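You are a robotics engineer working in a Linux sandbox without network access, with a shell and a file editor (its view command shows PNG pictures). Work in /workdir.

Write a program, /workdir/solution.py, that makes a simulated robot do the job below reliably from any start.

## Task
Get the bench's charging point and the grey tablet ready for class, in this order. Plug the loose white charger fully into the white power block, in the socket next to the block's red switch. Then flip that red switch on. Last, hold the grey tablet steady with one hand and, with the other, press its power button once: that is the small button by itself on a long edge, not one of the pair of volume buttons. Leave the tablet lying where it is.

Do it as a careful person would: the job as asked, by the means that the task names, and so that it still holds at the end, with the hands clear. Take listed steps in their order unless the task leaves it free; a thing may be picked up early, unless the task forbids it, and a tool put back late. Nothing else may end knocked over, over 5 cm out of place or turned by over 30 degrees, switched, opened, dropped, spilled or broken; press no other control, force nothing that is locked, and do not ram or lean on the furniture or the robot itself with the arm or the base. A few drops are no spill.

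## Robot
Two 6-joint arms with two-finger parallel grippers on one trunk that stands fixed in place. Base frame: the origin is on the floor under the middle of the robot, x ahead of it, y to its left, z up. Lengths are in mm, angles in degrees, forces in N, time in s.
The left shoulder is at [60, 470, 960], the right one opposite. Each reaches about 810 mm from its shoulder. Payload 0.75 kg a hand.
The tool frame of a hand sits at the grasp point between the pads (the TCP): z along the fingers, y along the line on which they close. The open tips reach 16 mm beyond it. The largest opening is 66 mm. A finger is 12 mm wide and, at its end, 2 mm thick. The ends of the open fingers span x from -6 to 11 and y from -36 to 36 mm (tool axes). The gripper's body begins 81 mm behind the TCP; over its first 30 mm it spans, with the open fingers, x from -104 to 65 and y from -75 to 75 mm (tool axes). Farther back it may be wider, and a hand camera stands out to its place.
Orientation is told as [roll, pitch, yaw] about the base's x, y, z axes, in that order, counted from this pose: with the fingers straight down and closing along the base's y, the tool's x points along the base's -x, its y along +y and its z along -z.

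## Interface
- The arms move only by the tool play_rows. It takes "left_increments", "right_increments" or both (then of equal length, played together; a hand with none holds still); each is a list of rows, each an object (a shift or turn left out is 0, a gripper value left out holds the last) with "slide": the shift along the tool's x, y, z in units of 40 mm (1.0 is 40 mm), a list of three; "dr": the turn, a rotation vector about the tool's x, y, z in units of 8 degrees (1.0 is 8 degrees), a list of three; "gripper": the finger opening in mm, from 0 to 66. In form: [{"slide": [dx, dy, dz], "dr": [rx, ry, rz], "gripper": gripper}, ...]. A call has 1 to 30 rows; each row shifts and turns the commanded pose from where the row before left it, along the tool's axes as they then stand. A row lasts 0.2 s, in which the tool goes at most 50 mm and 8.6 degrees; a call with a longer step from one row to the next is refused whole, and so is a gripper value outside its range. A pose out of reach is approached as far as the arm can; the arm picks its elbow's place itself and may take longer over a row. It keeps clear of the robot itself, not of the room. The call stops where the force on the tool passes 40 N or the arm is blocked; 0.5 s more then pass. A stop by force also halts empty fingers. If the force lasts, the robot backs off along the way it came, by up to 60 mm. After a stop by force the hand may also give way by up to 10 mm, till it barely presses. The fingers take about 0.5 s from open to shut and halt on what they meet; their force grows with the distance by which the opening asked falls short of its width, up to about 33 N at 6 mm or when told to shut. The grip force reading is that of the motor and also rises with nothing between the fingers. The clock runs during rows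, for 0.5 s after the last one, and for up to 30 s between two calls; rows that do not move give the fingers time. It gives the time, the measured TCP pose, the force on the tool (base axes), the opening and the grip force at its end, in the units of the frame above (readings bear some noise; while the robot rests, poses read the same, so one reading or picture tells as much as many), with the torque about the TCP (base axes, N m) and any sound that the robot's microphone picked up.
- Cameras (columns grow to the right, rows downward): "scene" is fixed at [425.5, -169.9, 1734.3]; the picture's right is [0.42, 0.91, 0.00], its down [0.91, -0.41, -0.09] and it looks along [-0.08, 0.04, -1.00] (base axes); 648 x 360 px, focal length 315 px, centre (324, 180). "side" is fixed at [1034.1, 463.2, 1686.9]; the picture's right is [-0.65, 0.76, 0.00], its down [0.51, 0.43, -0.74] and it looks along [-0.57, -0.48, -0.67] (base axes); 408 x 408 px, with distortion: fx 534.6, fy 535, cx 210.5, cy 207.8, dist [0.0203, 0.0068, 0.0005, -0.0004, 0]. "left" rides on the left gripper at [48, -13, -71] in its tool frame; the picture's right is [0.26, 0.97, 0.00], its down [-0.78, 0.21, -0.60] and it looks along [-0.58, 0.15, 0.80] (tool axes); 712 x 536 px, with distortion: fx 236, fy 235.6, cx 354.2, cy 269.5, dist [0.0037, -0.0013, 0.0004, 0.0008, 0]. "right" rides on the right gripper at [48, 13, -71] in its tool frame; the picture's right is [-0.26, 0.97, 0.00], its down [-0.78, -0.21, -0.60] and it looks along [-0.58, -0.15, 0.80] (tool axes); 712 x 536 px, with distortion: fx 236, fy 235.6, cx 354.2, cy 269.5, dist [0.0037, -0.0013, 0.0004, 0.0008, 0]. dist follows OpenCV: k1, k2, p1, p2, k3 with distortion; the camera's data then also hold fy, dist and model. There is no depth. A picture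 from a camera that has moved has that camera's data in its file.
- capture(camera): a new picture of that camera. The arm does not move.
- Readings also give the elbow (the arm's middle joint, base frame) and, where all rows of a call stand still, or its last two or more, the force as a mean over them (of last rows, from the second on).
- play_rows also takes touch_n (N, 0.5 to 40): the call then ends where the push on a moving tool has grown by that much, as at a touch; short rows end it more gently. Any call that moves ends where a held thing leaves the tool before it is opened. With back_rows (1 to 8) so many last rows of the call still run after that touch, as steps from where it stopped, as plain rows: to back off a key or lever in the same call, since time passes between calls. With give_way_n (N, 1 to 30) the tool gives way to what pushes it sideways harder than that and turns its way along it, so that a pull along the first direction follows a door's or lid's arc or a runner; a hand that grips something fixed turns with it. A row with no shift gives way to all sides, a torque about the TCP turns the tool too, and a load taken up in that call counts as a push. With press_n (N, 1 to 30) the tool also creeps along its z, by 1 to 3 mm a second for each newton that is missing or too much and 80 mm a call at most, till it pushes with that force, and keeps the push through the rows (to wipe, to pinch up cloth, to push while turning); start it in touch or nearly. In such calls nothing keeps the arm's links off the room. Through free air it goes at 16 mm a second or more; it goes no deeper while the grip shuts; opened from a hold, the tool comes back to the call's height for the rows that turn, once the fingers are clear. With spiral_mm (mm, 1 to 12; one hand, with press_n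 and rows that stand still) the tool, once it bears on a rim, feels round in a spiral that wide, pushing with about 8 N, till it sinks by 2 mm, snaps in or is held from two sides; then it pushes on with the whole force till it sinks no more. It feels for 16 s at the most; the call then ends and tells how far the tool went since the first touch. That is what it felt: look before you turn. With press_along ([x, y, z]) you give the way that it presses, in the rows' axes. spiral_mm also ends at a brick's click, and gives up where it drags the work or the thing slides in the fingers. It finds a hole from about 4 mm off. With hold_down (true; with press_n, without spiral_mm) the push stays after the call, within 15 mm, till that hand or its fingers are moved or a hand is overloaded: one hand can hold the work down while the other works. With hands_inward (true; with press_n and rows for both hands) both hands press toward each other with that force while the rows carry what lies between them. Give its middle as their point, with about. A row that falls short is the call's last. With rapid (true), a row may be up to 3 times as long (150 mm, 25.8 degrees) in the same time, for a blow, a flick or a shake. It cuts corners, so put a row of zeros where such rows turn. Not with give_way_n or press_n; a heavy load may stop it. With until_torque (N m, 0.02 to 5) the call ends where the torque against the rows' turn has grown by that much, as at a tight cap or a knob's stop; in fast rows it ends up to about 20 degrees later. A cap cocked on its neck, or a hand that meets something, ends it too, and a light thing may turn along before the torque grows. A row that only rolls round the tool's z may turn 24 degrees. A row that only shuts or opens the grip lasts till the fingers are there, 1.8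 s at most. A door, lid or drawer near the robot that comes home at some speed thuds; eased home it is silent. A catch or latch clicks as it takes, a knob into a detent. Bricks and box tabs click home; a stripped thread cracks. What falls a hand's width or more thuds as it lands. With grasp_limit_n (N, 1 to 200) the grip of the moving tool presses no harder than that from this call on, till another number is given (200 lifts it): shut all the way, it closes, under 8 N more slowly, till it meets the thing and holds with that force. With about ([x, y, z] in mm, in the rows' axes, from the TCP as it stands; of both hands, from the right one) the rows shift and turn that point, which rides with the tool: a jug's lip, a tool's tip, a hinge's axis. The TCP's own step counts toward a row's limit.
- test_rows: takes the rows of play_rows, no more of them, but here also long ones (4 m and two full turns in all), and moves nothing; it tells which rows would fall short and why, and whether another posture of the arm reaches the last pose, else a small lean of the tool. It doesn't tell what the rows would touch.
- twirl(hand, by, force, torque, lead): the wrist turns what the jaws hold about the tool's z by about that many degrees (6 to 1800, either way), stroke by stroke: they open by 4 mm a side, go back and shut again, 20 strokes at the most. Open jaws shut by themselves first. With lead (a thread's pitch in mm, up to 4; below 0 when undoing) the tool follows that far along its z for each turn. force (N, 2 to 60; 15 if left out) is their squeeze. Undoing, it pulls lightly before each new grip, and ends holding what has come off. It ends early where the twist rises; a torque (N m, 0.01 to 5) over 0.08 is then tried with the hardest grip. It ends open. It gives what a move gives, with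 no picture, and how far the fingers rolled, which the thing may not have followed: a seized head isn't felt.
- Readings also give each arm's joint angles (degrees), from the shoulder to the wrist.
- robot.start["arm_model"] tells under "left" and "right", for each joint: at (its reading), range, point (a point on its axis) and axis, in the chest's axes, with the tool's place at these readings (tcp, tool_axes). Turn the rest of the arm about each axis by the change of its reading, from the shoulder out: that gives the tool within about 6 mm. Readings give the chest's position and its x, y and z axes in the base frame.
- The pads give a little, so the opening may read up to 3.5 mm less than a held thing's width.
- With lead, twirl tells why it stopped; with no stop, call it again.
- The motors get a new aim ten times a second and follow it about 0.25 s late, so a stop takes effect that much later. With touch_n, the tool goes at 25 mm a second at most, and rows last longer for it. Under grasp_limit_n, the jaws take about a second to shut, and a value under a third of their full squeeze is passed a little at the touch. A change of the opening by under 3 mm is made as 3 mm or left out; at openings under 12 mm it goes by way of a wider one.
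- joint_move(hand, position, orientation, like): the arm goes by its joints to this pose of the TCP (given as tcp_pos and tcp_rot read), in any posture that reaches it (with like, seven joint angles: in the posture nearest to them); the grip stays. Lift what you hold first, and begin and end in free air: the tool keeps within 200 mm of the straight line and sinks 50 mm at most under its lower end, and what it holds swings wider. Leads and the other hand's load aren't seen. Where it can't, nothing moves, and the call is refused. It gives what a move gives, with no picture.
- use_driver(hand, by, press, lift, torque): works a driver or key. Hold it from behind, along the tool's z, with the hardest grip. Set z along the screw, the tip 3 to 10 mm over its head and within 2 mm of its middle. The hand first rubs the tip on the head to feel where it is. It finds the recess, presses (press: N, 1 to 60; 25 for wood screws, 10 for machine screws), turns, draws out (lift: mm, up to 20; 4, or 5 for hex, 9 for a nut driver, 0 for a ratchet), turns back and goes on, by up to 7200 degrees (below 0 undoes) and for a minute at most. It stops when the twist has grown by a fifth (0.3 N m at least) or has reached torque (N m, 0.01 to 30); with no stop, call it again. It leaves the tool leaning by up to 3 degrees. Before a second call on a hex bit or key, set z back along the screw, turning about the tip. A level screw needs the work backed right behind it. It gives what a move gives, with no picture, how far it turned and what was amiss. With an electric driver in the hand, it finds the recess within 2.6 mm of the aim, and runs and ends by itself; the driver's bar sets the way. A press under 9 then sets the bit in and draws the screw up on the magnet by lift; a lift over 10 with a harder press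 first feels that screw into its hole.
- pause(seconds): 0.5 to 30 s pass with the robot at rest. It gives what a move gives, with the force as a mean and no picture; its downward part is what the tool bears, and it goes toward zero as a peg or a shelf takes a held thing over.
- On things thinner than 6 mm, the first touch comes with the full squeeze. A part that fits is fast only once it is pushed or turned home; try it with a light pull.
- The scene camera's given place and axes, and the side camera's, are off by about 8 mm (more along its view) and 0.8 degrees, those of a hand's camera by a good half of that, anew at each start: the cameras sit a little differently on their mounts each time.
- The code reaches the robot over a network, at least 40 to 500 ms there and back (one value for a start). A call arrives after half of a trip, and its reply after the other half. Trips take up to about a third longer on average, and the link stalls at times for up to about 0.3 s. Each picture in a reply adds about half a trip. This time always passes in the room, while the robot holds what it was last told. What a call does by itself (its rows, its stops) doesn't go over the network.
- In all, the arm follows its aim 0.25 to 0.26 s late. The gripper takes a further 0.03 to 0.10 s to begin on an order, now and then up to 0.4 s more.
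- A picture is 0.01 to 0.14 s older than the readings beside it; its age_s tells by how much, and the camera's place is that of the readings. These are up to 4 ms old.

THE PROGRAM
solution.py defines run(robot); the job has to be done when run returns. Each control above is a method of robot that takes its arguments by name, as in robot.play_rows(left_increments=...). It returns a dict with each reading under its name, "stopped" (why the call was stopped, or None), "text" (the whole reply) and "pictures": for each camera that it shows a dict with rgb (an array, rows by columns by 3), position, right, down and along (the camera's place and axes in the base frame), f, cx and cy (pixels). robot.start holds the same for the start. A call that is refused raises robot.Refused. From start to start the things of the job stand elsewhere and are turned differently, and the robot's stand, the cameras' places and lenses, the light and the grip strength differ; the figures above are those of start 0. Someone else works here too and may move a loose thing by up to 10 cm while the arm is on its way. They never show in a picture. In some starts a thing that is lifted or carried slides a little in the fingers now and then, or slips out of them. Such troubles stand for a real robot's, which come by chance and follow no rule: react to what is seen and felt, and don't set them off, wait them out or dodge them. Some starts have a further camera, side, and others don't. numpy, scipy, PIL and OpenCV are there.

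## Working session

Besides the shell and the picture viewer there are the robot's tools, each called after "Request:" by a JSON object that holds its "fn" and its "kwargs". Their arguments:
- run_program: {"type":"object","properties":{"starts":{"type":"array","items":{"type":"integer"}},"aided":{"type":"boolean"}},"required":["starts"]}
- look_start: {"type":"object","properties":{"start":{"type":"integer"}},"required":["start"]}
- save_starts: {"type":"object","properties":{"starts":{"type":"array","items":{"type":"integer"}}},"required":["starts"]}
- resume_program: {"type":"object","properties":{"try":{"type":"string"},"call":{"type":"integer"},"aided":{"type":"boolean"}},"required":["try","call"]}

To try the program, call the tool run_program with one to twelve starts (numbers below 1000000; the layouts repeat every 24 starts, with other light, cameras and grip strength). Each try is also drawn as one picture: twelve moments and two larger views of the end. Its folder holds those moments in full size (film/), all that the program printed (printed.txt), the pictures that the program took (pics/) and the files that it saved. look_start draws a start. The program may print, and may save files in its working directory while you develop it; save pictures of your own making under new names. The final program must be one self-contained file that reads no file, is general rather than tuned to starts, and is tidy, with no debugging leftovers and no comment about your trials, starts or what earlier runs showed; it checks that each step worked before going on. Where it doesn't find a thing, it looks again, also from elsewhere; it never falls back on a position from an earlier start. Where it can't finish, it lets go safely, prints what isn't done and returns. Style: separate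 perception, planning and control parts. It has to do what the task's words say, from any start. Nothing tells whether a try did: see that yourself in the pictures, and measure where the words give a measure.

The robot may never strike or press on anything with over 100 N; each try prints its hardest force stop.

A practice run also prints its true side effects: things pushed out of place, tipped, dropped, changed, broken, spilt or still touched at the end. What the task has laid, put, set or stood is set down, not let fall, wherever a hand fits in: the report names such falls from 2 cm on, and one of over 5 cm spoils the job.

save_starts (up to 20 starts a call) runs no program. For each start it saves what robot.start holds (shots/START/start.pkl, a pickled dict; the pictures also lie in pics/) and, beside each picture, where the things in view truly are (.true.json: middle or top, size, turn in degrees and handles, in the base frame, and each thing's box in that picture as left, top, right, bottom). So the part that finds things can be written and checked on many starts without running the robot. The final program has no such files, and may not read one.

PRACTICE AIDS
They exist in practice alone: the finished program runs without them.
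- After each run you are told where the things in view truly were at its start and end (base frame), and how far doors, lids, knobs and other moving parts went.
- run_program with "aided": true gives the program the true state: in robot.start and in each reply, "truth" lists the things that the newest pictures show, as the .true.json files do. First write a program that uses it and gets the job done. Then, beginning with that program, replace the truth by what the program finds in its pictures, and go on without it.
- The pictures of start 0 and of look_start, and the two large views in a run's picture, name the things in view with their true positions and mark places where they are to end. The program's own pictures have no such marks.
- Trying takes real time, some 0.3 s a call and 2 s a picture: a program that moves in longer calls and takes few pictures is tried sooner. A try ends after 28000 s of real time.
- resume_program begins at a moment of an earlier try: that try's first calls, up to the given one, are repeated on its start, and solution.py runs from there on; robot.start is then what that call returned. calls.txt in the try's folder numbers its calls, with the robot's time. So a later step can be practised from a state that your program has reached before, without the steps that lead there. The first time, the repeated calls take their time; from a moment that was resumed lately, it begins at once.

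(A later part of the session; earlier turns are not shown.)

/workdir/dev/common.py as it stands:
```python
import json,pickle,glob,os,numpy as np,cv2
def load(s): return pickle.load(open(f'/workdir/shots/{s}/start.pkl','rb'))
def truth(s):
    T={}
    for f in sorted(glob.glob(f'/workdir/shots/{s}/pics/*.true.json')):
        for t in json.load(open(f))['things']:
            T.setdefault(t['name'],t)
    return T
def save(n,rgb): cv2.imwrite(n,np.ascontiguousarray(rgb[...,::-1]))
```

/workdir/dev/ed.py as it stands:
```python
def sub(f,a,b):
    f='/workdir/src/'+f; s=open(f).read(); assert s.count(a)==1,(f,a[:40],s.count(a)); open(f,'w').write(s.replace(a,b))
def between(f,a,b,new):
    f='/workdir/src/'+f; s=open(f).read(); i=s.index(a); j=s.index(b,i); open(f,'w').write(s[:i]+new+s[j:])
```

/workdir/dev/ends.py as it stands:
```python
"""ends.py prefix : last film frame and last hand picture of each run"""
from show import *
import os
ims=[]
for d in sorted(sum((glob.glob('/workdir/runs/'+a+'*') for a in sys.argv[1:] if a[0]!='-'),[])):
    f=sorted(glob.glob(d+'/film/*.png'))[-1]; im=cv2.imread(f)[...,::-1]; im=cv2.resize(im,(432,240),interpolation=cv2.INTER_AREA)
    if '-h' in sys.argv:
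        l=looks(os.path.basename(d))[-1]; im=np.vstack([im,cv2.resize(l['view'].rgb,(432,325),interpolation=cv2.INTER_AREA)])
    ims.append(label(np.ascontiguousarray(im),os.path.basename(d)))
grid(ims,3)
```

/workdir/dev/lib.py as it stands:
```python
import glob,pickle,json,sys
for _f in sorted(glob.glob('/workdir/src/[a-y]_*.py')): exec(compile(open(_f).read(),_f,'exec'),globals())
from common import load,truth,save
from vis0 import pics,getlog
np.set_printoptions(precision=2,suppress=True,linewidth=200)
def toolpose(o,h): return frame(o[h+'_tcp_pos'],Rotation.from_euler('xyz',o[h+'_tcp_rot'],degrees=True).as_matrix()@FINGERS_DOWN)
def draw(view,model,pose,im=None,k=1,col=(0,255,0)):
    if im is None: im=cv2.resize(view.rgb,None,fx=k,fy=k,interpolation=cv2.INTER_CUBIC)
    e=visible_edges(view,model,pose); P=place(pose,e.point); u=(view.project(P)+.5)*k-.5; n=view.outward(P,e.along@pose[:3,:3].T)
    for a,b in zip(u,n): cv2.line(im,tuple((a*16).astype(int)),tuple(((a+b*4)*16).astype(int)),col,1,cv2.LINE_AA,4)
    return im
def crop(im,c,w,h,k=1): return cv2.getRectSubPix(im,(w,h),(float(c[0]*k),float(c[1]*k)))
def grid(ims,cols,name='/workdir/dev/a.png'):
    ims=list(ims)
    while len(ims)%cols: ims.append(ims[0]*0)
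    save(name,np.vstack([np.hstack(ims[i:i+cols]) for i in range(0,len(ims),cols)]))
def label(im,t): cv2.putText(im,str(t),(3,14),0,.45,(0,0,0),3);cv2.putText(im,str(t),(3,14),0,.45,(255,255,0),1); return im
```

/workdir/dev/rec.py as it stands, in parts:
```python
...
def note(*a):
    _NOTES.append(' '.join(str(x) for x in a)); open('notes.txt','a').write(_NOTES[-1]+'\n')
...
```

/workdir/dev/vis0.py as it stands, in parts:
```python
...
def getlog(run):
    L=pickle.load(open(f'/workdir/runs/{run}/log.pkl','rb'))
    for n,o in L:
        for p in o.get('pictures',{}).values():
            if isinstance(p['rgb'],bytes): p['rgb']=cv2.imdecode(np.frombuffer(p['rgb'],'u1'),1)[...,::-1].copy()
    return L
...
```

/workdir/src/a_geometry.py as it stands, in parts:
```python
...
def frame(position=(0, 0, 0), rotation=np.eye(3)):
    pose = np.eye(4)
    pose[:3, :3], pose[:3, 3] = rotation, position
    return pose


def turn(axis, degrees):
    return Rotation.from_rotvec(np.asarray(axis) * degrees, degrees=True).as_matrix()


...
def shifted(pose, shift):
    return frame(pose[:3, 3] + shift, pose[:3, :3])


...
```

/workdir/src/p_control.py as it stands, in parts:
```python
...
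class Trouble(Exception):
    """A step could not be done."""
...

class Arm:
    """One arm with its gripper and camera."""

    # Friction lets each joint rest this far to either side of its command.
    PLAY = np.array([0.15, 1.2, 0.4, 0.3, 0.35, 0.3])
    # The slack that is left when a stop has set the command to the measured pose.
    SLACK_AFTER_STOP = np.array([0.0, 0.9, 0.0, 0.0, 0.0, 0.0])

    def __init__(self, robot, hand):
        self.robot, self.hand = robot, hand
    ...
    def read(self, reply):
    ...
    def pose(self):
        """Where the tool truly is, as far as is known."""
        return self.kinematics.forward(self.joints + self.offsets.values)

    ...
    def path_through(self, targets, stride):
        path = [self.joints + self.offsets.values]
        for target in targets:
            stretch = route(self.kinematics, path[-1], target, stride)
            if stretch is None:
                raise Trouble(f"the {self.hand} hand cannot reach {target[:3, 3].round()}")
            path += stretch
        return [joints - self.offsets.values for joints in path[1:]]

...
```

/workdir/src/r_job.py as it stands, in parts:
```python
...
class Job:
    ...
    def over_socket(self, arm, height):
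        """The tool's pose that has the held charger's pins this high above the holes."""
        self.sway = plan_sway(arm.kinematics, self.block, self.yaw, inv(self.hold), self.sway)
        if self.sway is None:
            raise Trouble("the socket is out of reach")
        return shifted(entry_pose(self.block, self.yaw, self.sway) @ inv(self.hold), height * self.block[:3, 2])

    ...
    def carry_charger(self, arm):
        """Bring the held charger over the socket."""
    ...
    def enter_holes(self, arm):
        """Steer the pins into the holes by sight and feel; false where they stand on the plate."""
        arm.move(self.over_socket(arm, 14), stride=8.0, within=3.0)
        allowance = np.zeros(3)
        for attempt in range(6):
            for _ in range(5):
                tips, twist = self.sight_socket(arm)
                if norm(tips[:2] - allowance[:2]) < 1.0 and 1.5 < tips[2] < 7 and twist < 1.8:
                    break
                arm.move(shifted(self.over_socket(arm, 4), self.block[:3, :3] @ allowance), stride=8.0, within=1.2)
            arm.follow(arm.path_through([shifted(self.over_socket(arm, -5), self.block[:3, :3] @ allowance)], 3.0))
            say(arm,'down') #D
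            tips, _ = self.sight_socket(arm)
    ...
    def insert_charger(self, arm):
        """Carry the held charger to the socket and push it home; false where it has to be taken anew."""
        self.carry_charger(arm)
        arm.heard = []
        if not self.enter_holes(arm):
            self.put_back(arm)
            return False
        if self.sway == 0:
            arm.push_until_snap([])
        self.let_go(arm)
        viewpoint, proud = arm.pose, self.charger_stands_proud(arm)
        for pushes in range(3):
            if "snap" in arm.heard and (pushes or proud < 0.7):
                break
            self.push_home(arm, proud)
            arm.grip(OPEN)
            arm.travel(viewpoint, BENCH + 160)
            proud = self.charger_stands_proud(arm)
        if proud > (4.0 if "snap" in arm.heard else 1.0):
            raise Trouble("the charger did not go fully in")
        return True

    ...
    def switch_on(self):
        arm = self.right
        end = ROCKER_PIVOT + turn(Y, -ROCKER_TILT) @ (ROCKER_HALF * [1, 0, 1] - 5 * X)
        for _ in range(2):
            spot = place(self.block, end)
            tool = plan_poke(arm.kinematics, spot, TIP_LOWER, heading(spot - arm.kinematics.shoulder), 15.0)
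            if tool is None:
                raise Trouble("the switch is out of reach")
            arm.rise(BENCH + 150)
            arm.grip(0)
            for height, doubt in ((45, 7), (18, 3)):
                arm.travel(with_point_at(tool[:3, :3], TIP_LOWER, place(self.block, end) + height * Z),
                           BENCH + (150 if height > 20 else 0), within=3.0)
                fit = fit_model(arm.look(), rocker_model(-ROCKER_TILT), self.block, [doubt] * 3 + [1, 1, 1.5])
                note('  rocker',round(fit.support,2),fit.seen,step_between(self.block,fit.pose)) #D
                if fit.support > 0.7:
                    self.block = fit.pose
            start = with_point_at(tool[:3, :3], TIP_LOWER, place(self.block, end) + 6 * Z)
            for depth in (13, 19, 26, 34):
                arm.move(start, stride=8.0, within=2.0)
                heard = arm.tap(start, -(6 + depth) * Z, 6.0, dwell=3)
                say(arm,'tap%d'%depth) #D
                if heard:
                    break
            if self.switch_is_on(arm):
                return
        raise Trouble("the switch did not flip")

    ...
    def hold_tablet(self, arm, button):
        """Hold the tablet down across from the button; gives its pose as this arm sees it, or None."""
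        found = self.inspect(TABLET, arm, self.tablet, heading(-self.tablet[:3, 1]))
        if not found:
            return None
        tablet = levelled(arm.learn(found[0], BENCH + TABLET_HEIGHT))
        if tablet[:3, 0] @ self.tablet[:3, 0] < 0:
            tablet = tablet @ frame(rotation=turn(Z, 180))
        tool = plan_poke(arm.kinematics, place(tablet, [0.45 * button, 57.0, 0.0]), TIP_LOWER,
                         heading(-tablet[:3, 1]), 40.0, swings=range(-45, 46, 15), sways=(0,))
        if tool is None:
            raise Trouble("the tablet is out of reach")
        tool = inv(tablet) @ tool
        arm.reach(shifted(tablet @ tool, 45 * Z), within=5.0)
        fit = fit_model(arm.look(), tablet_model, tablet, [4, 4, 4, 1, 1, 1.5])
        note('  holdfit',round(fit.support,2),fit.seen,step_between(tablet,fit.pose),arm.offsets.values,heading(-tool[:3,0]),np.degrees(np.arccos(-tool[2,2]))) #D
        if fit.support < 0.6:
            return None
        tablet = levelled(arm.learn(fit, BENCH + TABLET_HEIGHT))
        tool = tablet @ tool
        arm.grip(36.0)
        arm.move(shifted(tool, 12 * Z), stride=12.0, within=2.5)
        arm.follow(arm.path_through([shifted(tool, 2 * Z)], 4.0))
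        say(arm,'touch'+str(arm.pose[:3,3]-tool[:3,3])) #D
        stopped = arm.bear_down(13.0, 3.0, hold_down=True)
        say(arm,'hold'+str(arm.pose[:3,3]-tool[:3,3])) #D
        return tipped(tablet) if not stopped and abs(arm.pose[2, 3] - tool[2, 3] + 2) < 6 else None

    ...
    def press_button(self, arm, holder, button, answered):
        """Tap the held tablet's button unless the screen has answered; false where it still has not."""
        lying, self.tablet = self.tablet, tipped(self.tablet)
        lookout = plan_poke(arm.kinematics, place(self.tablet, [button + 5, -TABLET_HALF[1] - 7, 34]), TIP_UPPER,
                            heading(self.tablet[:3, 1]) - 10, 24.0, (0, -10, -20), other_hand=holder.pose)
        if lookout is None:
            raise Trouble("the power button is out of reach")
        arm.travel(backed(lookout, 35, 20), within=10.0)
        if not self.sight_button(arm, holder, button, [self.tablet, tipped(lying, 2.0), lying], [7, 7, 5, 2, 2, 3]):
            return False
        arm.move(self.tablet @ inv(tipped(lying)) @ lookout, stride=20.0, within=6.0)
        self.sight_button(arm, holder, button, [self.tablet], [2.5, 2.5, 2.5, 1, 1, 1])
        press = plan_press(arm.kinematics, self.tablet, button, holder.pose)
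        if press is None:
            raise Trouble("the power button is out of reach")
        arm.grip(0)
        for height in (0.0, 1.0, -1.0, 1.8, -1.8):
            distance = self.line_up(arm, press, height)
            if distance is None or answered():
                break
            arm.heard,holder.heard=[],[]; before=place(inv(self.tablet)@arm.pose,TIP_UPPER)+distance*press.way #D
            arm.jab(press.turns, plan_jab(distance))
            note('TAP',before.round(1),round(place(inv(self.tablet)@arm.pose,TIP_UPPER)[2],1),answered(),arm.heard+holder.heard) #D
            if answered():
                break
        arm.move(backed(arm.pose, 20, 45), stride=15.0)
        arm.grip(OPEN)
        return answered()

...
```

```bash
cd /workdir; for d in runs/073*; do echo "$(basename $d | cut -c10-): grasp $(grep -c '^grasp' $d/notes.txt) down $(grep -c ' down t' $d/notes.txt) press $(grep -c ' press t' $d/notes.txt) ontop $(grep -c ontop $d/notes.txt) sw $(grep -c ' tap[0-9]' $d/notes.txt) hold $(grep -c holdfit $d/notes.txt) line $(grep -c '^  line' $d/notes.txt) | $(grep '^TAP' $d/notes.txt | cut -c5- | tr -s ' ' | tr '\n' ';')"; done; grep -v "^  line\|^  screen" runs/073_start137/notes.txt | tail -42 | cut -c1-170
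```

```text
130: grasp 1 down 1 press 1 ontop 1 sw 1 hold 1 line 10 | [ 77.1 -70.5 -4.1] -1.5 True ['click'];
131: grasp 1 down 3 press 1 ontop 1 sw 1 hold 1 line 9 | [ 78.3 -70.5 -4.4] -9.0 False [];[ 80.2 -70.5 -2.9] -3.6 True ['click'];
132: grasp 1 down 3 press 1 ontop 1 sw 1 hold 1 line 1 | [ 81.7 -70.5 -4.2] -5.9 True ['click'];
133: grasp 1 down 2 press 1 ontop 1 sw 1 hold 1 line 1 | [ 81.3 -70.5 -4.8] -5.1 True ['click'];
134: grasp 1 down 2 press 1 ontop 1 sw 1 hold 1 line 4 | [ 79.4 -70.5 -5.4] -5.9 True ['click'];
135: grasp  down  press  ontop  sw  hold  line  | 
136: grasp 1 down 2 press 1 ontop 0 sw 1 hold 1 line 2 | [ 78.1 -70.5 -5.2] -7.0 True [];
137: grasp 1 down 1 press 1 ontop 0 sw 1 hold 2 line 42 | [ 76.7 -70.5 -5.5] -7.8 False [];[ 78. -70.5 -3.4] -6.6 False [];[ 77. -70.5 -5.5] -8.8 False [];[ 76.5 -70.5 -3.3] -5.3 False [];[ 78.1 -70.5 -5.7] -6.1 False [];[ 76.3 -70.5 -4.9] -7.5 False [];[ 79.9 -70.5 -3.5] -3.1 True ['click'];
138: grasp 1 down 1 press 1 ontop 1 sw 1 hold 1 line 6 | [ 77. -70.5 -3.8] -5.1 True ['click'];
139: grasp 1 down 1 press 1 ontop 0 sw 1 hold 1 line 6 | [ 76.1 -70.5 -4.3] -6.7 True ['click'];
140: grasp 1 down 3 press 2 ontop 0 sw 1 hold 1 line 6 | [ 75.7 -70.5 -4.8] -9.7 True [];
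141: grasp 1 down 2 press 1 ontop 0 sw 1 hold 1 line 5 | [ 79.7 -70.5 -5.4] -4.7 True ['click'];
  hold 0.74 0.74 [ 0.06  0.35 -0.12  0.4   0.62  0.04] [ 0.85 -0.38 -3.98] [-0.16  0.15  0.  ] None
  socket 0.87 107 [-1.35  0.16  1.48] [-0.07  0.71 -0.13] 0.0 [61.02 46.92]
  hold 0.75 0.73 [-0.07  0.43  0.08  0.28 -0.17 -0.05] [ 0.91 -0.45 -4.07] [-0.45 -0.63 -0.  ] None
  socket 0.95 108 [-0.62  1.65  4.86] [-0.37 -0.1  -0.07] 0.0 [61.2  45.68]
  hold 0.74 0.73 [ 0.17  0.36 -0.    0.41 -0.01  0.02] [ 0.73 -0.39 -4.06] [ 0.26 -0.26  0.  ] None
  socket 0.94 110 [0.61 0.06 7.08] [0.45 0.34 0.66] 0.0 [61.01 45.85]
50 down t 68.2 [ 630.16 -248.94  801.59] q [  9.8  61.4  46.5  43.6  69.6 -93.5] F [3.3 1.4 4.5] w 29.2 27.9 
  hold 0.83 0.77 [-0.19  0.43 -0.07  0.22  0.16  0.  ] [ 0.93 -0.44 -3.99] [ 0.33  0.02 -0.  ] None
  socket 0.85 108 [ 1.09  1.58 -0.95] [ 0.52  0.59 -0.11] 0.0 [61.43 46.51]
None
  miss [0.91 0.54 0.  ] [0. 0. 0.]
52 press t 82.3 [ 626.76 -249.31  787.39] q [   9.5   59.6   54.1   47.7   63.  -100.8] F [-20.3  -1.6  -0.9] w 29.2 27.6 ['the right tool went since the first touch: [-2
  hold 0.72 0.69 [-0.17  0.37  0.42  0.12  0.43 -0.03] [ 1.13 -0.38 -4.4 ] [ 3.61  2.31 -0.07] None
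  socket 0.9 96 [  0.42   2.92 -14.68] [ 3.89  2.85 -0.37] 0.0 [59.59 54.06]
None
54 push [0. 0. 0.] moved [ 0.68 -0.34 -5.22] t 87.1 [ 627.44 -249.65  782.17] q [   8.6   59.3   57.7   53.6   60.  -107.9] F [11.5  1.7 25.6] w 29.5 27.5 ['heard: snap',
  proud 0.7 0.91 [-2.21  0.21 -0.44  1.04  0.35  0.7 ] None
  rocker 1.0 15 [ 3.43  0.94  0.72  0.   -0.02  0.18]
  rocker 0.94 16 [ 0.56  0.15 -1.43  0.05 -0.13 -0.73]
69 tap13 t 111.0 [ 566.25 -237.25  775.07] q [24.8 44.9 77.8  2.7 42.4 -0.3] F [ 11.6   4.3 -10.2] w 0.0 22.4 ['heard: click', 'stops so far: 1, the hardest at 40 N']
  switch 0.93 0.38783274094263714 0.9333333333333333 None
  button (0.85, 179, array([-5.11,  3.25, -1.8 ,  0.02,  0.13,  0.79])) 78.5
  holdfit 1.0 170 [-0.09 -2.07  0.95  0.07 -0.36 -0.03] [ 0.   -0.07 -0.14  1.19 -0.36 -0.  ] -90.0 40.000000000000014
91 touch[0.16 0.2  1.15] t 151.5 [375.82 176.57 735.01] q [  27.5   38.   117.1   81.9   35.6 -138.6] F [-9.1  3.6  9.4] w 36.0 0.1 ['stops so far: 1, the hardest at 40 N
92 hold[ 3.03  0.69 -1.02] t 155.2 [378.69 177.06 732.84] q [  26.9   38.7  117.5   86.    36.  -143.3] F [-4.8  0.5 19. ] w 36.7 2.3 ['stops so far: 1, the hardest at 40
  near 0.95 173 [ 3.03 -3.4  -0.47 -0.35  0.05 -1.87] [ 0.1  -4.74] [0.19 0.31 0.28 0.23 0.2  0.14] None
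  near 0.95 136 [ 0.4   1.26  0.17  0.39  0.05 -0.05] [ 0.05 -4.36] [0.31 0.79 0.61 0.29 0.21 0.19] None
  presser 7 [ 0.41  0.1  -0.91] 15.939821831464371 [-1.15  1.03  0.03] [ 0.13 -0.   -0.    0.01 -0.05 -0.  ] [ 60.4   61.96  54.49 -24.12  48.4  -13.11]
TAP [ 76.7 -70.5  -5.5] -7.8 False []
TAP [ 78.  -70.5  -3.4] -6.6 False []
TAP [ 77.  -70.5  -5.5] -8.8 False []
TAP [ 76.5 -70.5  -3.3] -5.3 False []
TAP [ 78.1 -70.5  -5.7] -6.1 False []
  button (0.86, 180, array([-4.85,  2.51, -1.09, -0.05, -0.05,  0.54])) 78.5
  holdfit 1.0 169 [ 0.48 -2.25  1.14  0.09 -0.17 -0.06] [ 0.   -0.07 -0.2   1.17 -0.42  0.5 ] -90.00000000000001 39.99999999999999
235 touch[ 2.17 -0.18  0.81] t 337.2 [381.83 177.74 734.95] q [  26.9   38.3  116.4   81.8   35.9 -138.7] F [-8.6  6.   9.1] w 36.0 0.0 ['stops so far: 1, the hardest at 
236 hold[ 4.52  0.07 -1.15] t 340.9 [384.18 177.99 732.99] q [  26.4   39.   116.6   84.7   36.3 -142.2] F [-4.   2.6 19. ] w 36.7 2.3 ['stops so far: 1, the hardest at 4
  near 0.95 173 [ 2.46 -2.99 -0.15 -0.26  0.01 -1.65] [ 0.12 -4.65] [0.16 0.3  0.28 0.23 0.18 0.12] None
  near 0.94 137 [-0.53  0.46 -1.39  0.01  0.23 -0.05] [-0.1  -4.64] [0.23 0.69 0.5  0.3  0.17 0.15] None
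  presser 7 [ 0.41  0.1  -0.91] 16.089763630425367 [-1.15  1.03  0.03] [ 0.13 -0.   -0.    0.01 -0.05 -0.  ] [ 60.22  62.64  53.33 -23.83  48.7  -13.82]
TAP [ 76.3 -70.5  -4.9] -7.5 False []
TAP [ 79.9 -70.5  -3.5] -3.1 True ['click']grep: runs/073_start135/notes.txt: No such file or directory
grep: runs/073_start135/notes.txt: No such file or directory
grep: runs/073_start135/notes.txt: No such file or directory
grep: runs/073_start135/notes.txt: No such file or directory
grep: runs/073_start135/notes.txt: No such file or directory
grep: runs/073_start135/notes.txt: No such file or directory
grep: runs/073_start135/notes.txt: No such file or directory
grep: runs/073_start135/notes.txt: No such file or directory
```

```bash
cd /workdir; for d in runs/05[89]* runs/06[0-3]* runs/073*; do [ -f $d/notes.txt ] || continue; n=$(grep -c '^TAP' $d/notes.txt); [ $n -gt 1 ] && echo "$(basename $d): $(grep '^TAP' $d/notes.txt | cut -c5- | tr -s ' ' | sed 's/-70.5//' | tr '\n' ';')"; done; for d in runs/059* runs/063* runs/073*; do [ -f $d/notes.txt ] && grep -c '^TAP' $d/notes.txt; done | sort | uniq -c
```

```text
058_start107: 0 dark [ 78.1  -3.9] -3.6 True 1;1 lit [ 75.8  -5. ] -5.7 False 0;0 lit [ 77.3  -5.3] -4.4 True 1;1 dark [ 79.1  -4.9] -5.8 True 1;0 lit [ 77.9  -4.1] -5.5 True 0;1 dark [ 78.3  -4.7] -7.1 True 1;0 lit [ 78.8  -4.1] -5.6 False 2;1 lit [ 80.2  -4.6] -9.0 False 0;0 lit [ 78.4  -3.9] -6.8 True 1;1 dark [ 78.3  -5.2] -8.2 False 0;0 dark [ 79.1  -4. ] -4.0 True 1;1 lit [ 76.9  -4.5] -6.9 True 1;0 dark [ 76.8  -4.7] -5.6 True 1;1 lit [ 75.5  -4.2] -0.7 False 0;0 lit [ 76.8  -4.9] -4.6 True 1;1 dark [ 77.9  -3.8] -6.5 True 1;0 lit [ 75.9  -4.8] -7.2 True 0;1 dark [ 77.4  -4.6] -9.5 False 0;0 dark [ 78.5  -4.7] -6.5 True 1;1 lit [ 77.6  -3.9] -5.3 True 1;0 dark [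 78.8  -4.4] -4.9 False 0;1 dark [ 79.  -4. ] -4.6 True 1;0 lit [ 76.9  -5. ] -4.9 False 0;1 lit [ 77.8  -5.1] -6.7 True 1;0 dark [ 80.5  -3.8] -2.5 False 0;1 dark [ 75.8  -4.8] -6.3 False 0;0 dark [ 78.9  -3.8] -5.1 False 0;1 dark [ 76.5  -4.7] -6.3 True 1;
059_start117: [ 79.9  -4.5] -4.1 False [];[ 76.9  -5.1] -5.2 False [];[ 78.2  -5. ] -6.3 False [];[ 79.3  -3.7] -2.1 True ['click'];
060_start109: 2 dark [ 77.4 -77.6 -5.1] [ 80.2 -69.5 -2.8] 44.1 1.4 6.2 True 1 1;2 lit [ 79.7 -78.6 -5.8] [ 80.1 -69.2 -3.4] 42.4 1.8 5.9 True 2 2;2 dark [ 77.6 -77.6 -5.3] [ 79.1 -69.3 -3.9] 40.7 1.4 5.9 True 2 2;2 lit [ 78. -79.6 -6.5] [ 79.4 -69.1 -3.9] 41.6 1.6 5.9 True 1 1;3 dark [ 78.8 -78.4 -5.4] [ 83.6 -68.3 -2.6] 36.9 2.2 5.9 True 2 2;3 lit [ 80.3 -79.6 -5.6] [ 85.3 -67.5 -1.8] 33.1 3.0 6.4 True 1 1;3 dark [ 78.5 -80.2 -7.2] [ 83.9 -67.3 -4.6] 27.9 2.7 6.0 False 1 1;3 dark [ 80.1 -83.5 -8.8] [ 82.9 -66.7 -4.3] 27.0 2.3 6.0 False 0 0;4 dark [ 77.4 -77.7 -6.1] [ 80.4 -65.4 -5. ] 30.6 3.1 6.0 False 0 0;4 dark [ 78.4 -81.5 -8.7] [ 80.5 -64.6 -3.4] 24.9 2.5 5.9 False 0 0;4 dark [ 79.7 -77.4 -5.1] [ 83.4 -62.9 -2.4] 27.7 3.2 5.9 False 0 0;4 dark [ 80.4 -79.5 -6.6] [ 82.6 -62.5 -2.2] 28.7 2.2 6.0 False 0 0;1.3 dark [ 76.4 -79.1 -6.3] [ 77.2 -62.9 -2.8] 27.7 1.6 5.9 False 0 0;1.3 dark [ 76.7 -80.9 -7. ] [ 78.5 -62.8 -1.2] 28.3 1.0 6.0 False 0 0;6 dark [ 76. -74.1 -6.6] [ 79.9 -61.1 -3.8] 24.9 4.0 6.0 False 0 0;6 dark [ 77. -78.1 -8.1] [ 80.8 -60.2 -3.9] 23.4 3.7 6.0 False 0 0;
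061_start115: 9.1 dark [ 76.4  -4.9] -5.0 True 1;7.8 lit [ 78.8  -4.6] -4.9 True 1;7.9 dark [ 76.6  -5.9] -7.3 True 1;7.3 lit [ 79.9  -5.3] -5.3 True 1;7.6 dark [ 79.8  -4.4] -7.3 True 1;6.9 lit [ 78.8  -5.6] -5.9 True 1;8.5 dark [ 77.8  -5.2] -4.5 True 1;9.0 lit [ 77.4  -4.8] -6.8 True 1;6.3 dark [ 79.4  -4.6] -3.7 True 1;8.4 lit [ 78.3  -4.6] -6.3 True 1;9.5 dark [ 76.8  -5.8] -7.2 True 1;7.6 lit [ 79.4  -5.8] -6.3 True 1;9.2 dark [ 77.8  -5.8] -6.1 True 1;7.1 lit [ 80.8  -4.5] -5.9 True 1;none;9.3 dark [ 76.8  -5.3] -4.0 True 1;8.8 lit [ 76.5  -6. ] -8.3 False 0;9.2 lit [ 76.  -5.7] -7.0 True 0;8.6 dark [ 76.5  -4.9] -5.2 True 1;9.1 lit [ 74.9  -4.6] -6.6 False 0;9.2 lit [ 75.5  -5.5] -7.1 False 0;9.7 lit [ 76.8  -4.5] -6.3 True 1;8.4 dark [ 75.6  -4.9] -6.4 False 0;6.2 dark [ 79.3  -4.9] -6.5 False 0;9.6 dark [ 75.5  -4.5] -3.7 False 0;9.0 dark [ 76.5  -5.6] -4.9 False 0;7.7 dark [ 79.9  -4.5] -5.0 False 0;6.6 dark [ 79.8  -5.2] -5.9 False 0;8.2 dark [ 76.6  -4.3] -4.7 True 1;7.2 lit [ 78.9  -4.9] -5.4 False 0;9.4 lit [ 74.5  -4.9] -7.8 False 0;6.1 lit [ 78.3  -5.7] -5.4 False 0;
062_start117: 9.0 dark [ 78.  -5.6] -6.0 False 0;9.6 dark [ 75.9  -5.2] -6.8 True 1;7.5 lit [ 80.1  -5.8] -7.0 False 0;7.7 lit [ 78.5  -4.4] -4.1 True 1;7.9 dark [ 78.2  -5.1] -7.5 False 0;7.2 dark [ 78.9  -5.3] -9.7 True 1;7.0 lit [ 79.6  -5.2] -2.4 False 0;8.5 lit [ 77.6  -5.1] -5.5 False 0;7.9 lit [ 77.5  -4.9] -4.8 False 0;8.4 lit [ 76.4  -5.3] -6.5 False 0;7.5 lit [ 79.6  -4.7] -5.8 False 0;none;9.4 lit [ 75.6  -4.6] -2.9 False 0;9.7 lit [ 76.1  -5.1] -4.7 False 0;none;8.8 lit [ 76.9  -4.7] -6.6 False 0;
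063_start120: [ 76.7  -3.9] -7.4 False [];[ 80.8  -2.9] -2.4 True ['click'];
063_start124: [ 82.2  -4.8] -4.5 False [];[ 76.2  -3.7] -6.3 True [];
063_start125: [ 77.  -4.5] -7.5 False [];[ 77.5  -3.7] -5.7 False [];[ 76.1  -6.5] -7.9 False [];[ 77.4  -5. ] -5.4 False [];[ 77.2  -4.1] -5.1 True [];
073_start131: [ 78.3  -4.4] -9.0 False [];[ 80.2  -2.9] -3.6 True ['click'];
073_start137: [ 76.7  -5.5] -7.8 False [];[ 78.  -3.4] -6.6 False [];[ 77.  -5.5] -8.8 False [];[ 76.5  -3.3] -5.3 False [];[ 78.1  -5.7] -6.1 False [];[ 76.3  -4.9] -7.5 False [];[ 79.9  -3.5] -3.1 True ['click'];
      2 0
     23 1
      3 2
      1 4
      1 5
      1 7
```

```bash
cd /workdir/dev; cat > e.py <<'E'
from ed import *
sub('r_job.py','(0.0, 1.0, -1.0, 1.8, -1.8)','(0.0, 1.0, 1.8, 1.0, -1.0)')
sub('p_control.py','''class Arm:
    """One''','''class OutOfReach(Trouble):
    """The arm cannot get to a pose."""


class Arm:
    """One''')
sub('p_control.py','raise Trouble(f"the {self.hand} hand cannot reach','raise OutOfReach(f"the {self.hand} hand cannot reach')
sub('r_job.py','raise Trouble("the socket is out of reach")','raise OutOfReach("the socket is out of reach")')
sub('r_job.py','raise Trouble("the switch is out of reach")','raise OutOfReach("the switch is out of reach")')
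sub('r_job.py','raise Trouble("the tablet is out of reach")','raise OutOfReach("the tablet is out of reach")')
s=open('/workdir/src/r_job.py').read().replace('raise Trouble("the power button is out of reach")','raise OutOfReach("the power button is out of reach")'); open('/workdir/src/r_job.py','w').write(s)
sub('r_job.py','''        self.carry_charger(arm)
        arm.heard = []
        if not self.enter_holes(arm):
''','''        try:
            self.carry_charger(arm)
            entered = self.enter_holes(arm)
        except OutOfReach:
            entered = False
        if not entered:
''')
sub('r_job.py','''        allowance = np.zeros(3)
        for attempt in range(6):''','''        allowance, arm.heard = np.zeros(3), []
        for attempt in range(6):''')
E
python3 e.py; cat > e38.py <<'E'
_fc=Job.find_charger; _fb=Job.find_button; _S={'c':1,'b':1}
def _move(pose,rng):
    a=rng.uniform(-100,10); return shifted(pose,turn(Z,a)@X*rng.uniform(40,95))@frame(rotation=turn(Z,rng.uniform(-30,30)))
def fc(self,arm):
    _fc(self,arm)
    if _S.pop('c',0): self.charger=_move(self.charger,np.random.default_rng(int(abs(arm.joints[0])*100))); note('MOVED',self.charger[:3,3])
def fb(self):
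    r=_fb(self)
    if _S.pop('b',0): self.tablet=_move(self.tablet,np.random.default_rng(int(abs(self.right.joints[0])*100))); note('MOVED',self.tablet[:3,3])
    return r
Job.find_charger=fc; Job.find_button=fb
E
cat e5.py >> e38.py; ./mk.sh e38.py
```

```text
(no output)
```

Request:
{"fn": "run_program", "kwargs": {"starts": [135,119,133,128], "aided": true}}

```text
start 135: the program ran to its end; ended at 309 s after 170 calls; force stops 0; side effects: none; picture: runs/074_start135/film.png
truly, at the start (base frame, mm): charger middle [279.0, -90.0, 736.0], turned -39.0 degrees; desk socket middle [627.0, -285.0, 746.0], turned -90.0 degrees; power block switch middle [547.0, -280.0, 748.0], turned to -12.0 degrees (shut -12.0, open 12.0); tablet middle [340.0, 70.0, 710.0], turned 90.0 degrees; grey tablet volume down button middle [306.0, 2.0, 712.0], slid to -0.0 (shut 0.0, open 0.0); grey tablet volume up button middle [284.0, 2.0, 712.0], slid to -0.0 (shut 0.0, open 0.0); charging plug middle [465.0, 51.0, 708.0], turned 0.0 degrees; charging lead middle [431.0, -84.0, 710.0]; spray bottle trigger middle [780.0, 13.0, 930.0], turned to -0.0 degrees (shut 0.0, open 20.0)
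truly, at the end (base frame, mm): charger middle [627.0, -284.0, 771.0], turned -90.0 degrees; desk socket middle [627.0, -285.0, 746.0], turned -90.0 degrees; power block switch middle [547.0, -280.0, 748.0], turned to 12.0 degrees (shut -12.0, open 12.0); tablet middle [341.0, 71.0, 710.0], turned 89.0 degrees; grey tablet power button middle [418.0, 2.0, 712.0], slid to -0.0 (shut 0.0, open 0.0); tablet middle [510.0, 565.0, 710.0], turned 176.0 degrees; charging lead middle [533.0, -136.0, 715.0]
truly, parts that move: power block switch turns from -12 (shut) to 12 (open) degrees: -12 at the start, -12 to 12 on the way, 12 at the end; grey tablet volume down button slides from 0 (shut) to 0 (open) mm: -0 at the start, -0 to -0 on the way, -0 at the end; grey tablet volume up button slides from 0 (shut) to 0 (open) mm: -0 at the start, -0 to -0 on the way, -0 at the end; spray bottle trigger turns from 0 (shut) to 20 (open) degrees: -0 at the start, -0 to -0 on the way, -0 at the end; grey tablet power button slides from 0 (shut) to 0 (open) mm: -0 at the start, -0 to -0 on the way, -0 at the end

start 119: the program ran to its end; ended at 391 s after 257 calls; force stops 2, the hardest at 40 N; side effects: none; picture: runs/074_start119/film.png
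truly, at the start (base frame, mm): charger middle [305.0, -56.0, 736.0], turned 108.0 degrees; desk socket middle [627.0, -185.0, 746.0], turned -90.0 degrees; power block switch middle [547.0, -180.0, 748.0], turned to -12.0 degrees (shut -12.0, open 12.0); tablet middle [340.0, 170.0, 710.0], turned 90.0 degrees; grey tablet power button middle [418.0, 102.0, 712.0], slid to -0.0 (shut 0.0, open 0.0); charging plug middle [465.0, 151.0, 708.0], turned 0.0 degrees; charging lead middle [491.0, -56.0, 710.0]
truly, at the end (base frame, mm): charger middle [627.0, -186.0, 771.0], turned -90.0 degrees; desk socket middle [627.0, -185.0, 746.0], turned -90.0 degrees; power block switch middle [547.0, -180.0, 748.0], turned to 11.9 degrees (shut -12.0, open 12.0); tablet middle [343.0, 171.0, 710.0], turned 88.0 degrees; charging plug middle [465.0, 151.0, 708.0], turned -1.0 degrees; tablet middle [510.0, 665.0, 710.0], turned 176.0 degrees
truly, parts that move: power block switch turns from -12 (shut) to 12 (open) degrees: -12 at the start, -12 to 11.9 on the way, 11.9 at the end; grey tablet power button slides from 0 (shut) to 0 (open) mm: -0 at the start, -0 to -0 on the way, -0 at the end; spray bottle trigger turns from 0 (shut) to 20 (open) degrees: -0 at the start, -0 to -0 on the way, -0 at the end; grey tablet volume down button slides from 0 (shut) to 0 (open) mm: -0 at the start, -0 to -0 on the way, -0 at the end; grey tablet volume up button slides from 0 (shut) to 0 (open) mm: -0 at the start, -0 to -0 on the way, -0 at the end

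start 133: the program ran to its end; ended at 378 s after 232 calls; force stops 0; side effects: none; picture: runs/074_start133/film.png
truly, at the start (base frame, mm): charger middle [331.0, -30.0, 736.0], turned 69.0 degrees; desk socket middle [577.0, -235.0, 746.0], turned -90.0 degrees; power block switch middle [497.0, -230.0, 748.0], turned to -12.0 degrees (shut -12.0, open 12.0); tablet middle [290.0, 120.0, 710.0], turned 90.0 degrees; grey tablet power button middle [368.0, 52.0, 712.0], slid to -0.0 (shut 0.0, open 0.0); charging plug middle [415.0, 101.0, 708.0], turned 0.0 degrees; charging lead middle [465.0, -72.0, 710.0]; spray bottle trigger middle [730.0, 63.0, 930.0], turned to -0.0 degrees (shut 0.0, open 20.0); spray bottle middle [730.0, 100.0, 840.0], turned 90.0 degrees
truly, at the end (base frame, mm): charger middle [577.0, -235.0, 771.0], turned -90.0 degrees; desk socket middle [577.0, -235.0, 746.0], turned -90.0 degrees; power block switch middle [497.0, -230.0, 748.0], turned to 12.0 degrees (shut -12.0, open 12.0); tablet middle [292.0, 120.0, 710.0], turned 89.0 degrees; charging plug middle [415.0, 101.0, 708.0], turned -1.0 degrees; highlighter middle [671.0, 315.0, 713.0], turned 95.0 degrees
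truly, parts that move: power block switch turns from -12 (shut) to 12 (open) degrees: -12 at the start, -12 to 12 on the way, 12 at the end; grey tablet power button slides from 0 (shut) to 0 (open) mm: -0 at the start, -0 to -0 on the way, -0 at the end; spray bottle trigger turns from 0 (shut) to 20 (open) degrees: -0 at the start, -0 to -0 on the way, -0 at the end; grey tablet volume down button slides from 0 (shut) to 0 (open) mm: -0 at the start, -0 to -0 on the way, -0 at the end; grey tablet volume up button slides from 0 (shut) to 0 (open) mm: -0 at the start, -0 to -0 on the way, -0 at the end

start 128: the program ran to its end; ended at 318 s after 181 calls; force stops 1, the hardest at 40 N; side effects: none; picture: runs/074_start128/film.png
truly, at the start (base frame, mm): charger middle [289.0, -77.0, 736.0], turned -78.0 degrees; desk socket middle [627.0, -235.0, 746.0], turned -90.0 degrees; power block switch middle [547.0, -230.0, 748.0], turned to -12.0 degrees (shut -12.0, open 12.0); tablet middle [340.0, 120.0, 710.0], turned 90.0 degrees; grey tablet volume down button middle [306.0, 52.0, 712.0], slid to -0.0 (shut 0.0, open 0.0); charging plug middle [465.0, 101.0, 708.0], turned 0.0 degrees; charging lead middle [460.0, -52.0, 710.0]
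truly, at the end (base frame, mm): charger middle [627.0, -235.0, 771.0], turned -90.0 degrees; desk socket middle [627.0, -235.0, 746.0], turned -90.0 degrees; power block switch middle [547.0, -230.0, 748.0], turned to 11.9 degrees (shut -12.0, open 12.0); tablet middle [343.0, 122.0, 710.0], turned 90.0 degrees; grey tablet power button middle [422.0, 55.0, 712.0], slid to -0.0 (shut 0.0, open 0.0); charging plug middle [465.0, 101.0, 708.0], turned 0.0 degrees
truly, parts that move: power block switch turns from -12 (shut) to 12 (open) degrees: -12 at the start, -12 to 11.9 on the way, 11.9 at the end; grey tablet volume down button slides from 0 (shut) to 0 (open) mm: -0 at the start, -0 to -0 on the way, -0 at the end; spray bottle trigger turns from 0 (shut) to 20 (open) degrees: -0 at the start, -0 to -0 on the way, -0 at the end; grey tablet volume up button slides from 0 (shut) to 0 (open) mm: -0 at the start, -0 to -0 on the way, -0 at the end; grey tablet power button slides from 0 (shut) to 0 (open) mm: -0 at the start, -0 to -0 on the way, -0 at the end
```

```bash
cd /workdir; for d in runs/074*; do echo "== $d"; grep -E "^(MOVED|grasp|TAP|SLIP|TROUBLE|  near|  holdfit|  button)|approach 0\.[0-5]" $d/notes.txt | tr -s ' ' | cut -c1-110; done
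```

```text
== runs/074_start119
MOVED [ 309.56 -110.51 744.41]
grasp 19 [ 310. -111. 744.] up [-0. 0. 1.] 104 z [-0.6 0. -0.8] -> False | true [305.0, -56.0, 736.0] 108.0 0
 approach 0.31 134 [ 4.41 -11.91 8.28 -1.09 0.04 -1.41] [ -3.66 -8.96 -67.75 -0.42 -0.07 -1.59]
grasp 64 [304. -52. 743.] up [ 0. -0. 1.] 107 z [-0.5 0. -0.9] -> False | true [305.0, -56.0, 736.0] 108.0 0
 button (0.82, 185, array([-1.15, 2.46, 1.07, -0.06, 0.31, 0.18])) 78.0
MOVED [422.33 173.51 714.87]
 holdfit 1.0 169 [-2.12 -0.08 0.53 0.06 -0.03 0.01] [ 0. -0.03 -0.01 -0.96 0.38 0.11] -90.0 39.99999999999999
 near 0.25 132 [-25.21 0.92 1.33 0.74 -2.36 -1.16] [ 2.44 -3.63] [0.65 2.4 1.91 0.46 0.68 0.62] [417.0, 101.0,
 button (0.81, 181, array([-2.43, 1.86, 0.13, 0.1 , 0.08, 0.15])) 78.5
 holdfit 1.0 170 [-1.54 -0.89 0.96 0.04 0.04 -0.17] [ 0. -0.05 -0.06 -1. 0.46 0.2 ] -90.00000000000001 39.9999
 near 0.93 145 [ 1.74 -1.73 -0.17 -0.02 -0.04 -1.71] [ 0.17 -4.42] [0.3 0.66 0.4 0.44 0.24 0.2 ] [416.0, 99.0,
 near 0.83 127 [ 0. -0.5 0.81 -0.07 -0.12 -0.26] [ 0.31 -4.49] [0.58 1.12 0.78 0.35 0.26 0.33] [416.0, 99.0, 7
TAP [ 77. -70.5 -3.8] -4.6 True ['click']
== runs/074_start128
MOVED [ 344.13 -169.21 747.11]
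grasp 19 [ 344. -169. 747.] up [ 0. -0. 1.] -67 z [-0.6 0. -0.8] -> False | true [289.0, -77.0, 736.0] -78.0 0
 approach 0.28 137 [-18.39 18.58 13.06 -0.18 -0.16 -1.69] [ 13.47 20.2 -77.93 -1.19 -0.49 -1.25]
grasp 80 [307. -81. 744.] up [ 0. -0. 1.] -79 z [-0.6 0. -0.8] -> False | true [289.0, -77.0, 736.0] -78.0 0
 button (0.82, 175, array([-0.36, 6.26, 3.69, 0.67, -0.13, 0.34])) 78.0
MOVED [407.47 106.18 718.12]
 holdfit 0.99 157 [ 0.52 -0.05 2.68 -0.1 0.3 -0.26] [ 0. -0.08 -0.09 1.72 0.7 0.38] -90.00000000000001 39.9999
 near 0.16 190 [-7.05 9.85 2.58 -0.9 0.03 -1.35] [ 0.08 -5.29] [0.48 1.03 1.16 0.55 0.65 0.6 ] [416.0, 50.0, 7
 button (0.86, 181, array([-0.85, 5.87, 1.81, 0.36, -0.29, -0.02])) 78.5
 holdfit 1.0 154 [ 0.01 -0.44 0.86 0.13 0.08 -0.22] [ 0. -0.09 -0.08 1.7 0.63 0.11] -90.0 39.99999999999997
 near 0.97 177 [ 0.95 -4.76 -1.86 -0.02 -0.07 -1.81] [ 0.21 -4.41] [0.21 0.26 0.31 0.17 0.22 0.15] [420.0, 55.
 near 0.91 142 [-0.33 -0.5 1.25 -0.18 -0.1 -0.23] [ 0.33 -4.59] [0.36 0.59 0.43 0.21 0.17 0.16] [420.0, 55.0, 
TAP [ 81.4 -70.5 -3.9] -4.5 True ['click']
== runs/074_start133
MOVED [345.93 -78.76 742.74]
grasp 19 [346. -79. 743.] up [-0. -0. 1.] 65 z [-0.3 -0. -0.9] -> False | true [331.0, -30.0, 736.0] 69.0 0
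 approach 0.36 120 [ 7.68 15.35 -8.52 -0.69 0.39 -4.11] [-15.41 14.73 -73.84 -0.22 -0.67 -3.9 ]
grasp 64 [329. -27. 743.] up [-0. 0. 1.] 68 z [-0.3 -0. -1. ] -> False | true [331.0, -30.0, 736.0] 69.0 0
 button (0.91, 181, array([-0.03, 2.45, -0.3 , -0.24, 0.38, 0.43])) 78.5
MOVED [356.82 92. 714.73]
 holdfit 1.0 178 [-1.33 -2.35 2.23 -0.53 -0.18 -0.13] [ 0. 0. 0.02 -3.36 -0.17 -0.35] -90.0 39.99999999999997
 near 0.16 176 [-13. 1.29 4.13 4.81 -0.79 3.28] [0.68 0.39] [0.52 1.3 1.59 0.39 0.79 0.51] [366.0, 50.0, 720.0
 button (0.94, 185, array([-0.97, 1.67, 0.07, -0.17, 0.11, 0.12])) 78.5
 holdfit 1.0 179 [-2.11 -2.14 1.46 -0.05 0. -0.23] [ 0. 0.03 0.12 -3.54 -0.59 0.12] -90.00000000000001 40.0000
 near 0.96 189 [ 0.61 -1.51 0.5 -0.24 0.11 -1.57] [ 0.02 -4.63] [0.14 0.28 0.31 0.16 0.19 0.13] [365.0, 49.0, 
 near 0.87 146 [ 0.17 0.32 0.89 0.12 0.08 -0.12] [-0.05 -4.52] [0.21 0.59 0.31 0.31 0.14 0.14] [365.0, 49.0, 7
TAP [ 82.1 -70.5 -4. ] -6.9 False ['click']
TAP [ 80.9 -70.5 -3.7] -5.0 True ['click']
== runs/074_start135
MOVED [ 337.21 -116.5 745.22]
grasp 20 [ 337. -116. 745.] up [0. 0. 1.] -35 z [-0.6 0. -0.8] -> False | true [279.0, -90.0, 736.0] -39.0 0
 approach 0.51 138 [-22.68 -10.06 14.62 1.22 -0.19 -1.77] [ 19.95 -12.95 -75.31 -2.43 -0.84 -0.59]
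grasp 65 [280. -89. 744.] up [ 0. -0. 1.] -40 z [-0.6 0. -0.8] -> False | true [279.0, -90.0, 736.0] -39.0 0
 button (0.93, 184, array([-3.22, 3.21, -1.56, -0.27, 0.62, 0.8 ])) 78.5
MOVED [409.7 82.19 714.96]
 holdfit 1.0 173 [ 5.7 -1.28 3.81 -1.08 -2.12 0.96] [ 0. -0.02 -0.04 -1.16 -0.3 -0.35] -90.00000000000001 40.0
 near 0.05 133 [ 5.62 3.13 4.87 0.41 0.71 -0.71] [-0.66 -3.99] [1.69 2.23 1.94 0.87 1.04 1.14] [416.0, 1.0, 72
 button (0.94, 186, array([-5.28, 1.1 , -0.91, -0.27, 0.51, 0.82])) 78.5
 holdfit 0.99 174 [ 1.99 -1.4 1.49 -0.09 -0.59 0.24] [ 0. 0.02 0.15 -2.32 -0.82 3.12] -90.0 39.99999999999999
 near 0.97 192 [ 2.79 -1.87 0.14 -0.37 0.21 -1.82] [-0.06 -4.76] [0.15 0.27 0.28 0.16 0.18 0.13] [416.0, 0.0, 
 near 0.86 153 [-0.4 -0.18 0.6 0.03 0.07 -0.13] [-0.12 -4.73] [0.22 0.57 0.28 0.31 0.14 0.14] [416.0, 0.0, 720
TAP [ 79. -70.5 -3.8] -7.4 True ['click']
```

```bash
cd /workdir/dev; python3 - <<'E'
from lib import *
L=getlog('074_start133'); k=0
for n,o in L:
    if n in('tag','start'): continue
    k+=1
    if k>205:
        t=[x for x in o.get('truth') or [] if 'power button' in x['name']]
        print(k,n,o.get('clock'),o.get('heard'),len(o['args'].get('right_increments',[])),o['args'].get('camera'),o.get('stopped'),o.get('right_ft_force'),t and t[0].get('centre'))
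E
grep -E "^TAP|screen" ../runs/074_start133/notes.txt | tail -9; python3 ends.py 074
```

```text
206 play_rows 341.1 None 4 None None [-11.3, -20.7, 6.1] [366.0, 48.0, 720.0]
207 play_rows 342.0 None 1 None None [2.4, 5.8, -1.6] [366.0, 48.0, 720.0]
208 play_rows 343.1 None 1 None None [11.9, 22.0, -8.8] [366.0, 48.0, 720.0]
209 play_rows 344.7 None 4 None None [-10.1, -16.7, 5.1] [366.0, 48.0, 720.0]
210 play_rows 345.6 None 1 None None [9.6, 17.2, -3.0] [366.0, 48.0, 720.0]
211 play_rows 346.9 None 3 None None [-0.6, -3.0, -7.7] [366.0, 48.0, 720.0]
212 play_rows 348.4 None 4 None None [3.4, 5.0, 3.8] [366.0, 48.0, 720.0]
213 play_rows 349.5 None 1 None None [-0.8, -2.4, -1.3] [366.0, 48.0, 720.0]
214 play_rows 350.4 None 1 None None [12.0, 24.8, -8.9] [366.0, 48.0, 720.0]
215 play_rows 352.0 None 4 None None [-12.1, -20.3, 6.5] [366.0, 48.0, 720.0]
216 play_rows 352.9 None 1 None None [-9.6, -16.6, 0.6] [366.0, 48.0, 720.0]
217 play_rows 353.9 None 1 None None [14.4, 23.1, -8.2] [366.0, 48.0, 720.0]
218 play_rows 355.4 None 4 None None [-10.4, -18.9, 5.3] [366.0, 48.0, 720.0]
219 play_rows 356.4 None 1 None None [-5.2, -7.8, 0.7] [366.0, 48.0, 720.0]
220 capture None None 0 left None None [366.0, 48.0, 720.0]
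221 play_rows 360.4 click 15 None None [0.0, 0.3, -3.4] [366.0, 48.0, 720.0]
222 capture None None 0 left None None [366.0, 48.0, 720.0]
223 capture None None 0 left None None [366.0, 48.0, 720.0]
224 play_rows 363.0 None 6 None None [9.9, 17.2, -7.5] [366.0, 48.0, 720.0]
225 play_rows 364.5 None 2 None None [13.7, 21.4, -6.4] [366.0, 48.0, 720.0]
226 capture None None 0 left None None [366.0, 48.0, 720.0]
227 play_rows 366.4 None 0 None None [11.4, 19.4, -5.8] [368.0, 50.0, 712.0]
228 play_rows 367.4 None 1 None None [5.5, 8.0, -6.6] [368.0, 50.0, 712.0]
229 play_rows 368.6 None 0 None None [5.9, 11.9, -6.0] [368.0, 50.0, 712.0]
230 play_rows 373.3 None 0 None None [3.8, 6.4, -5.4] [368.0, 50.0, 712.0]
231 play_rows 374.5 None 2 None None [-0.9, -1.6, -7.7] [368.0, 50.0, 712.0]
232 play_rows 378.2 None 15 None None [13.4, 4.6, 0.4] [368.0, 50.0, 712.0]
  screen 323 0.0 [0.07 0.1  0.13]
  screen 323 0.0 [0.07 0.11 0.13]
TAP [ 82.1 -70.5  -4. ] -6.9 False ['click']
  screen 323 0.0 [0.07 0.1  0.13]
  screen 323 0.0 [0.07 0.1  0.13]
  screen 323 0.8 [-1.08 -0.89 -0.39]
TAP [ 80.9 -70.5  -3.7] -5.0 True ['click']
  screen 323 0.79 [-1.08 -0.89 -0.38]
  screen 323 0.79 [-1.08 -0.89 -0.39]
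```

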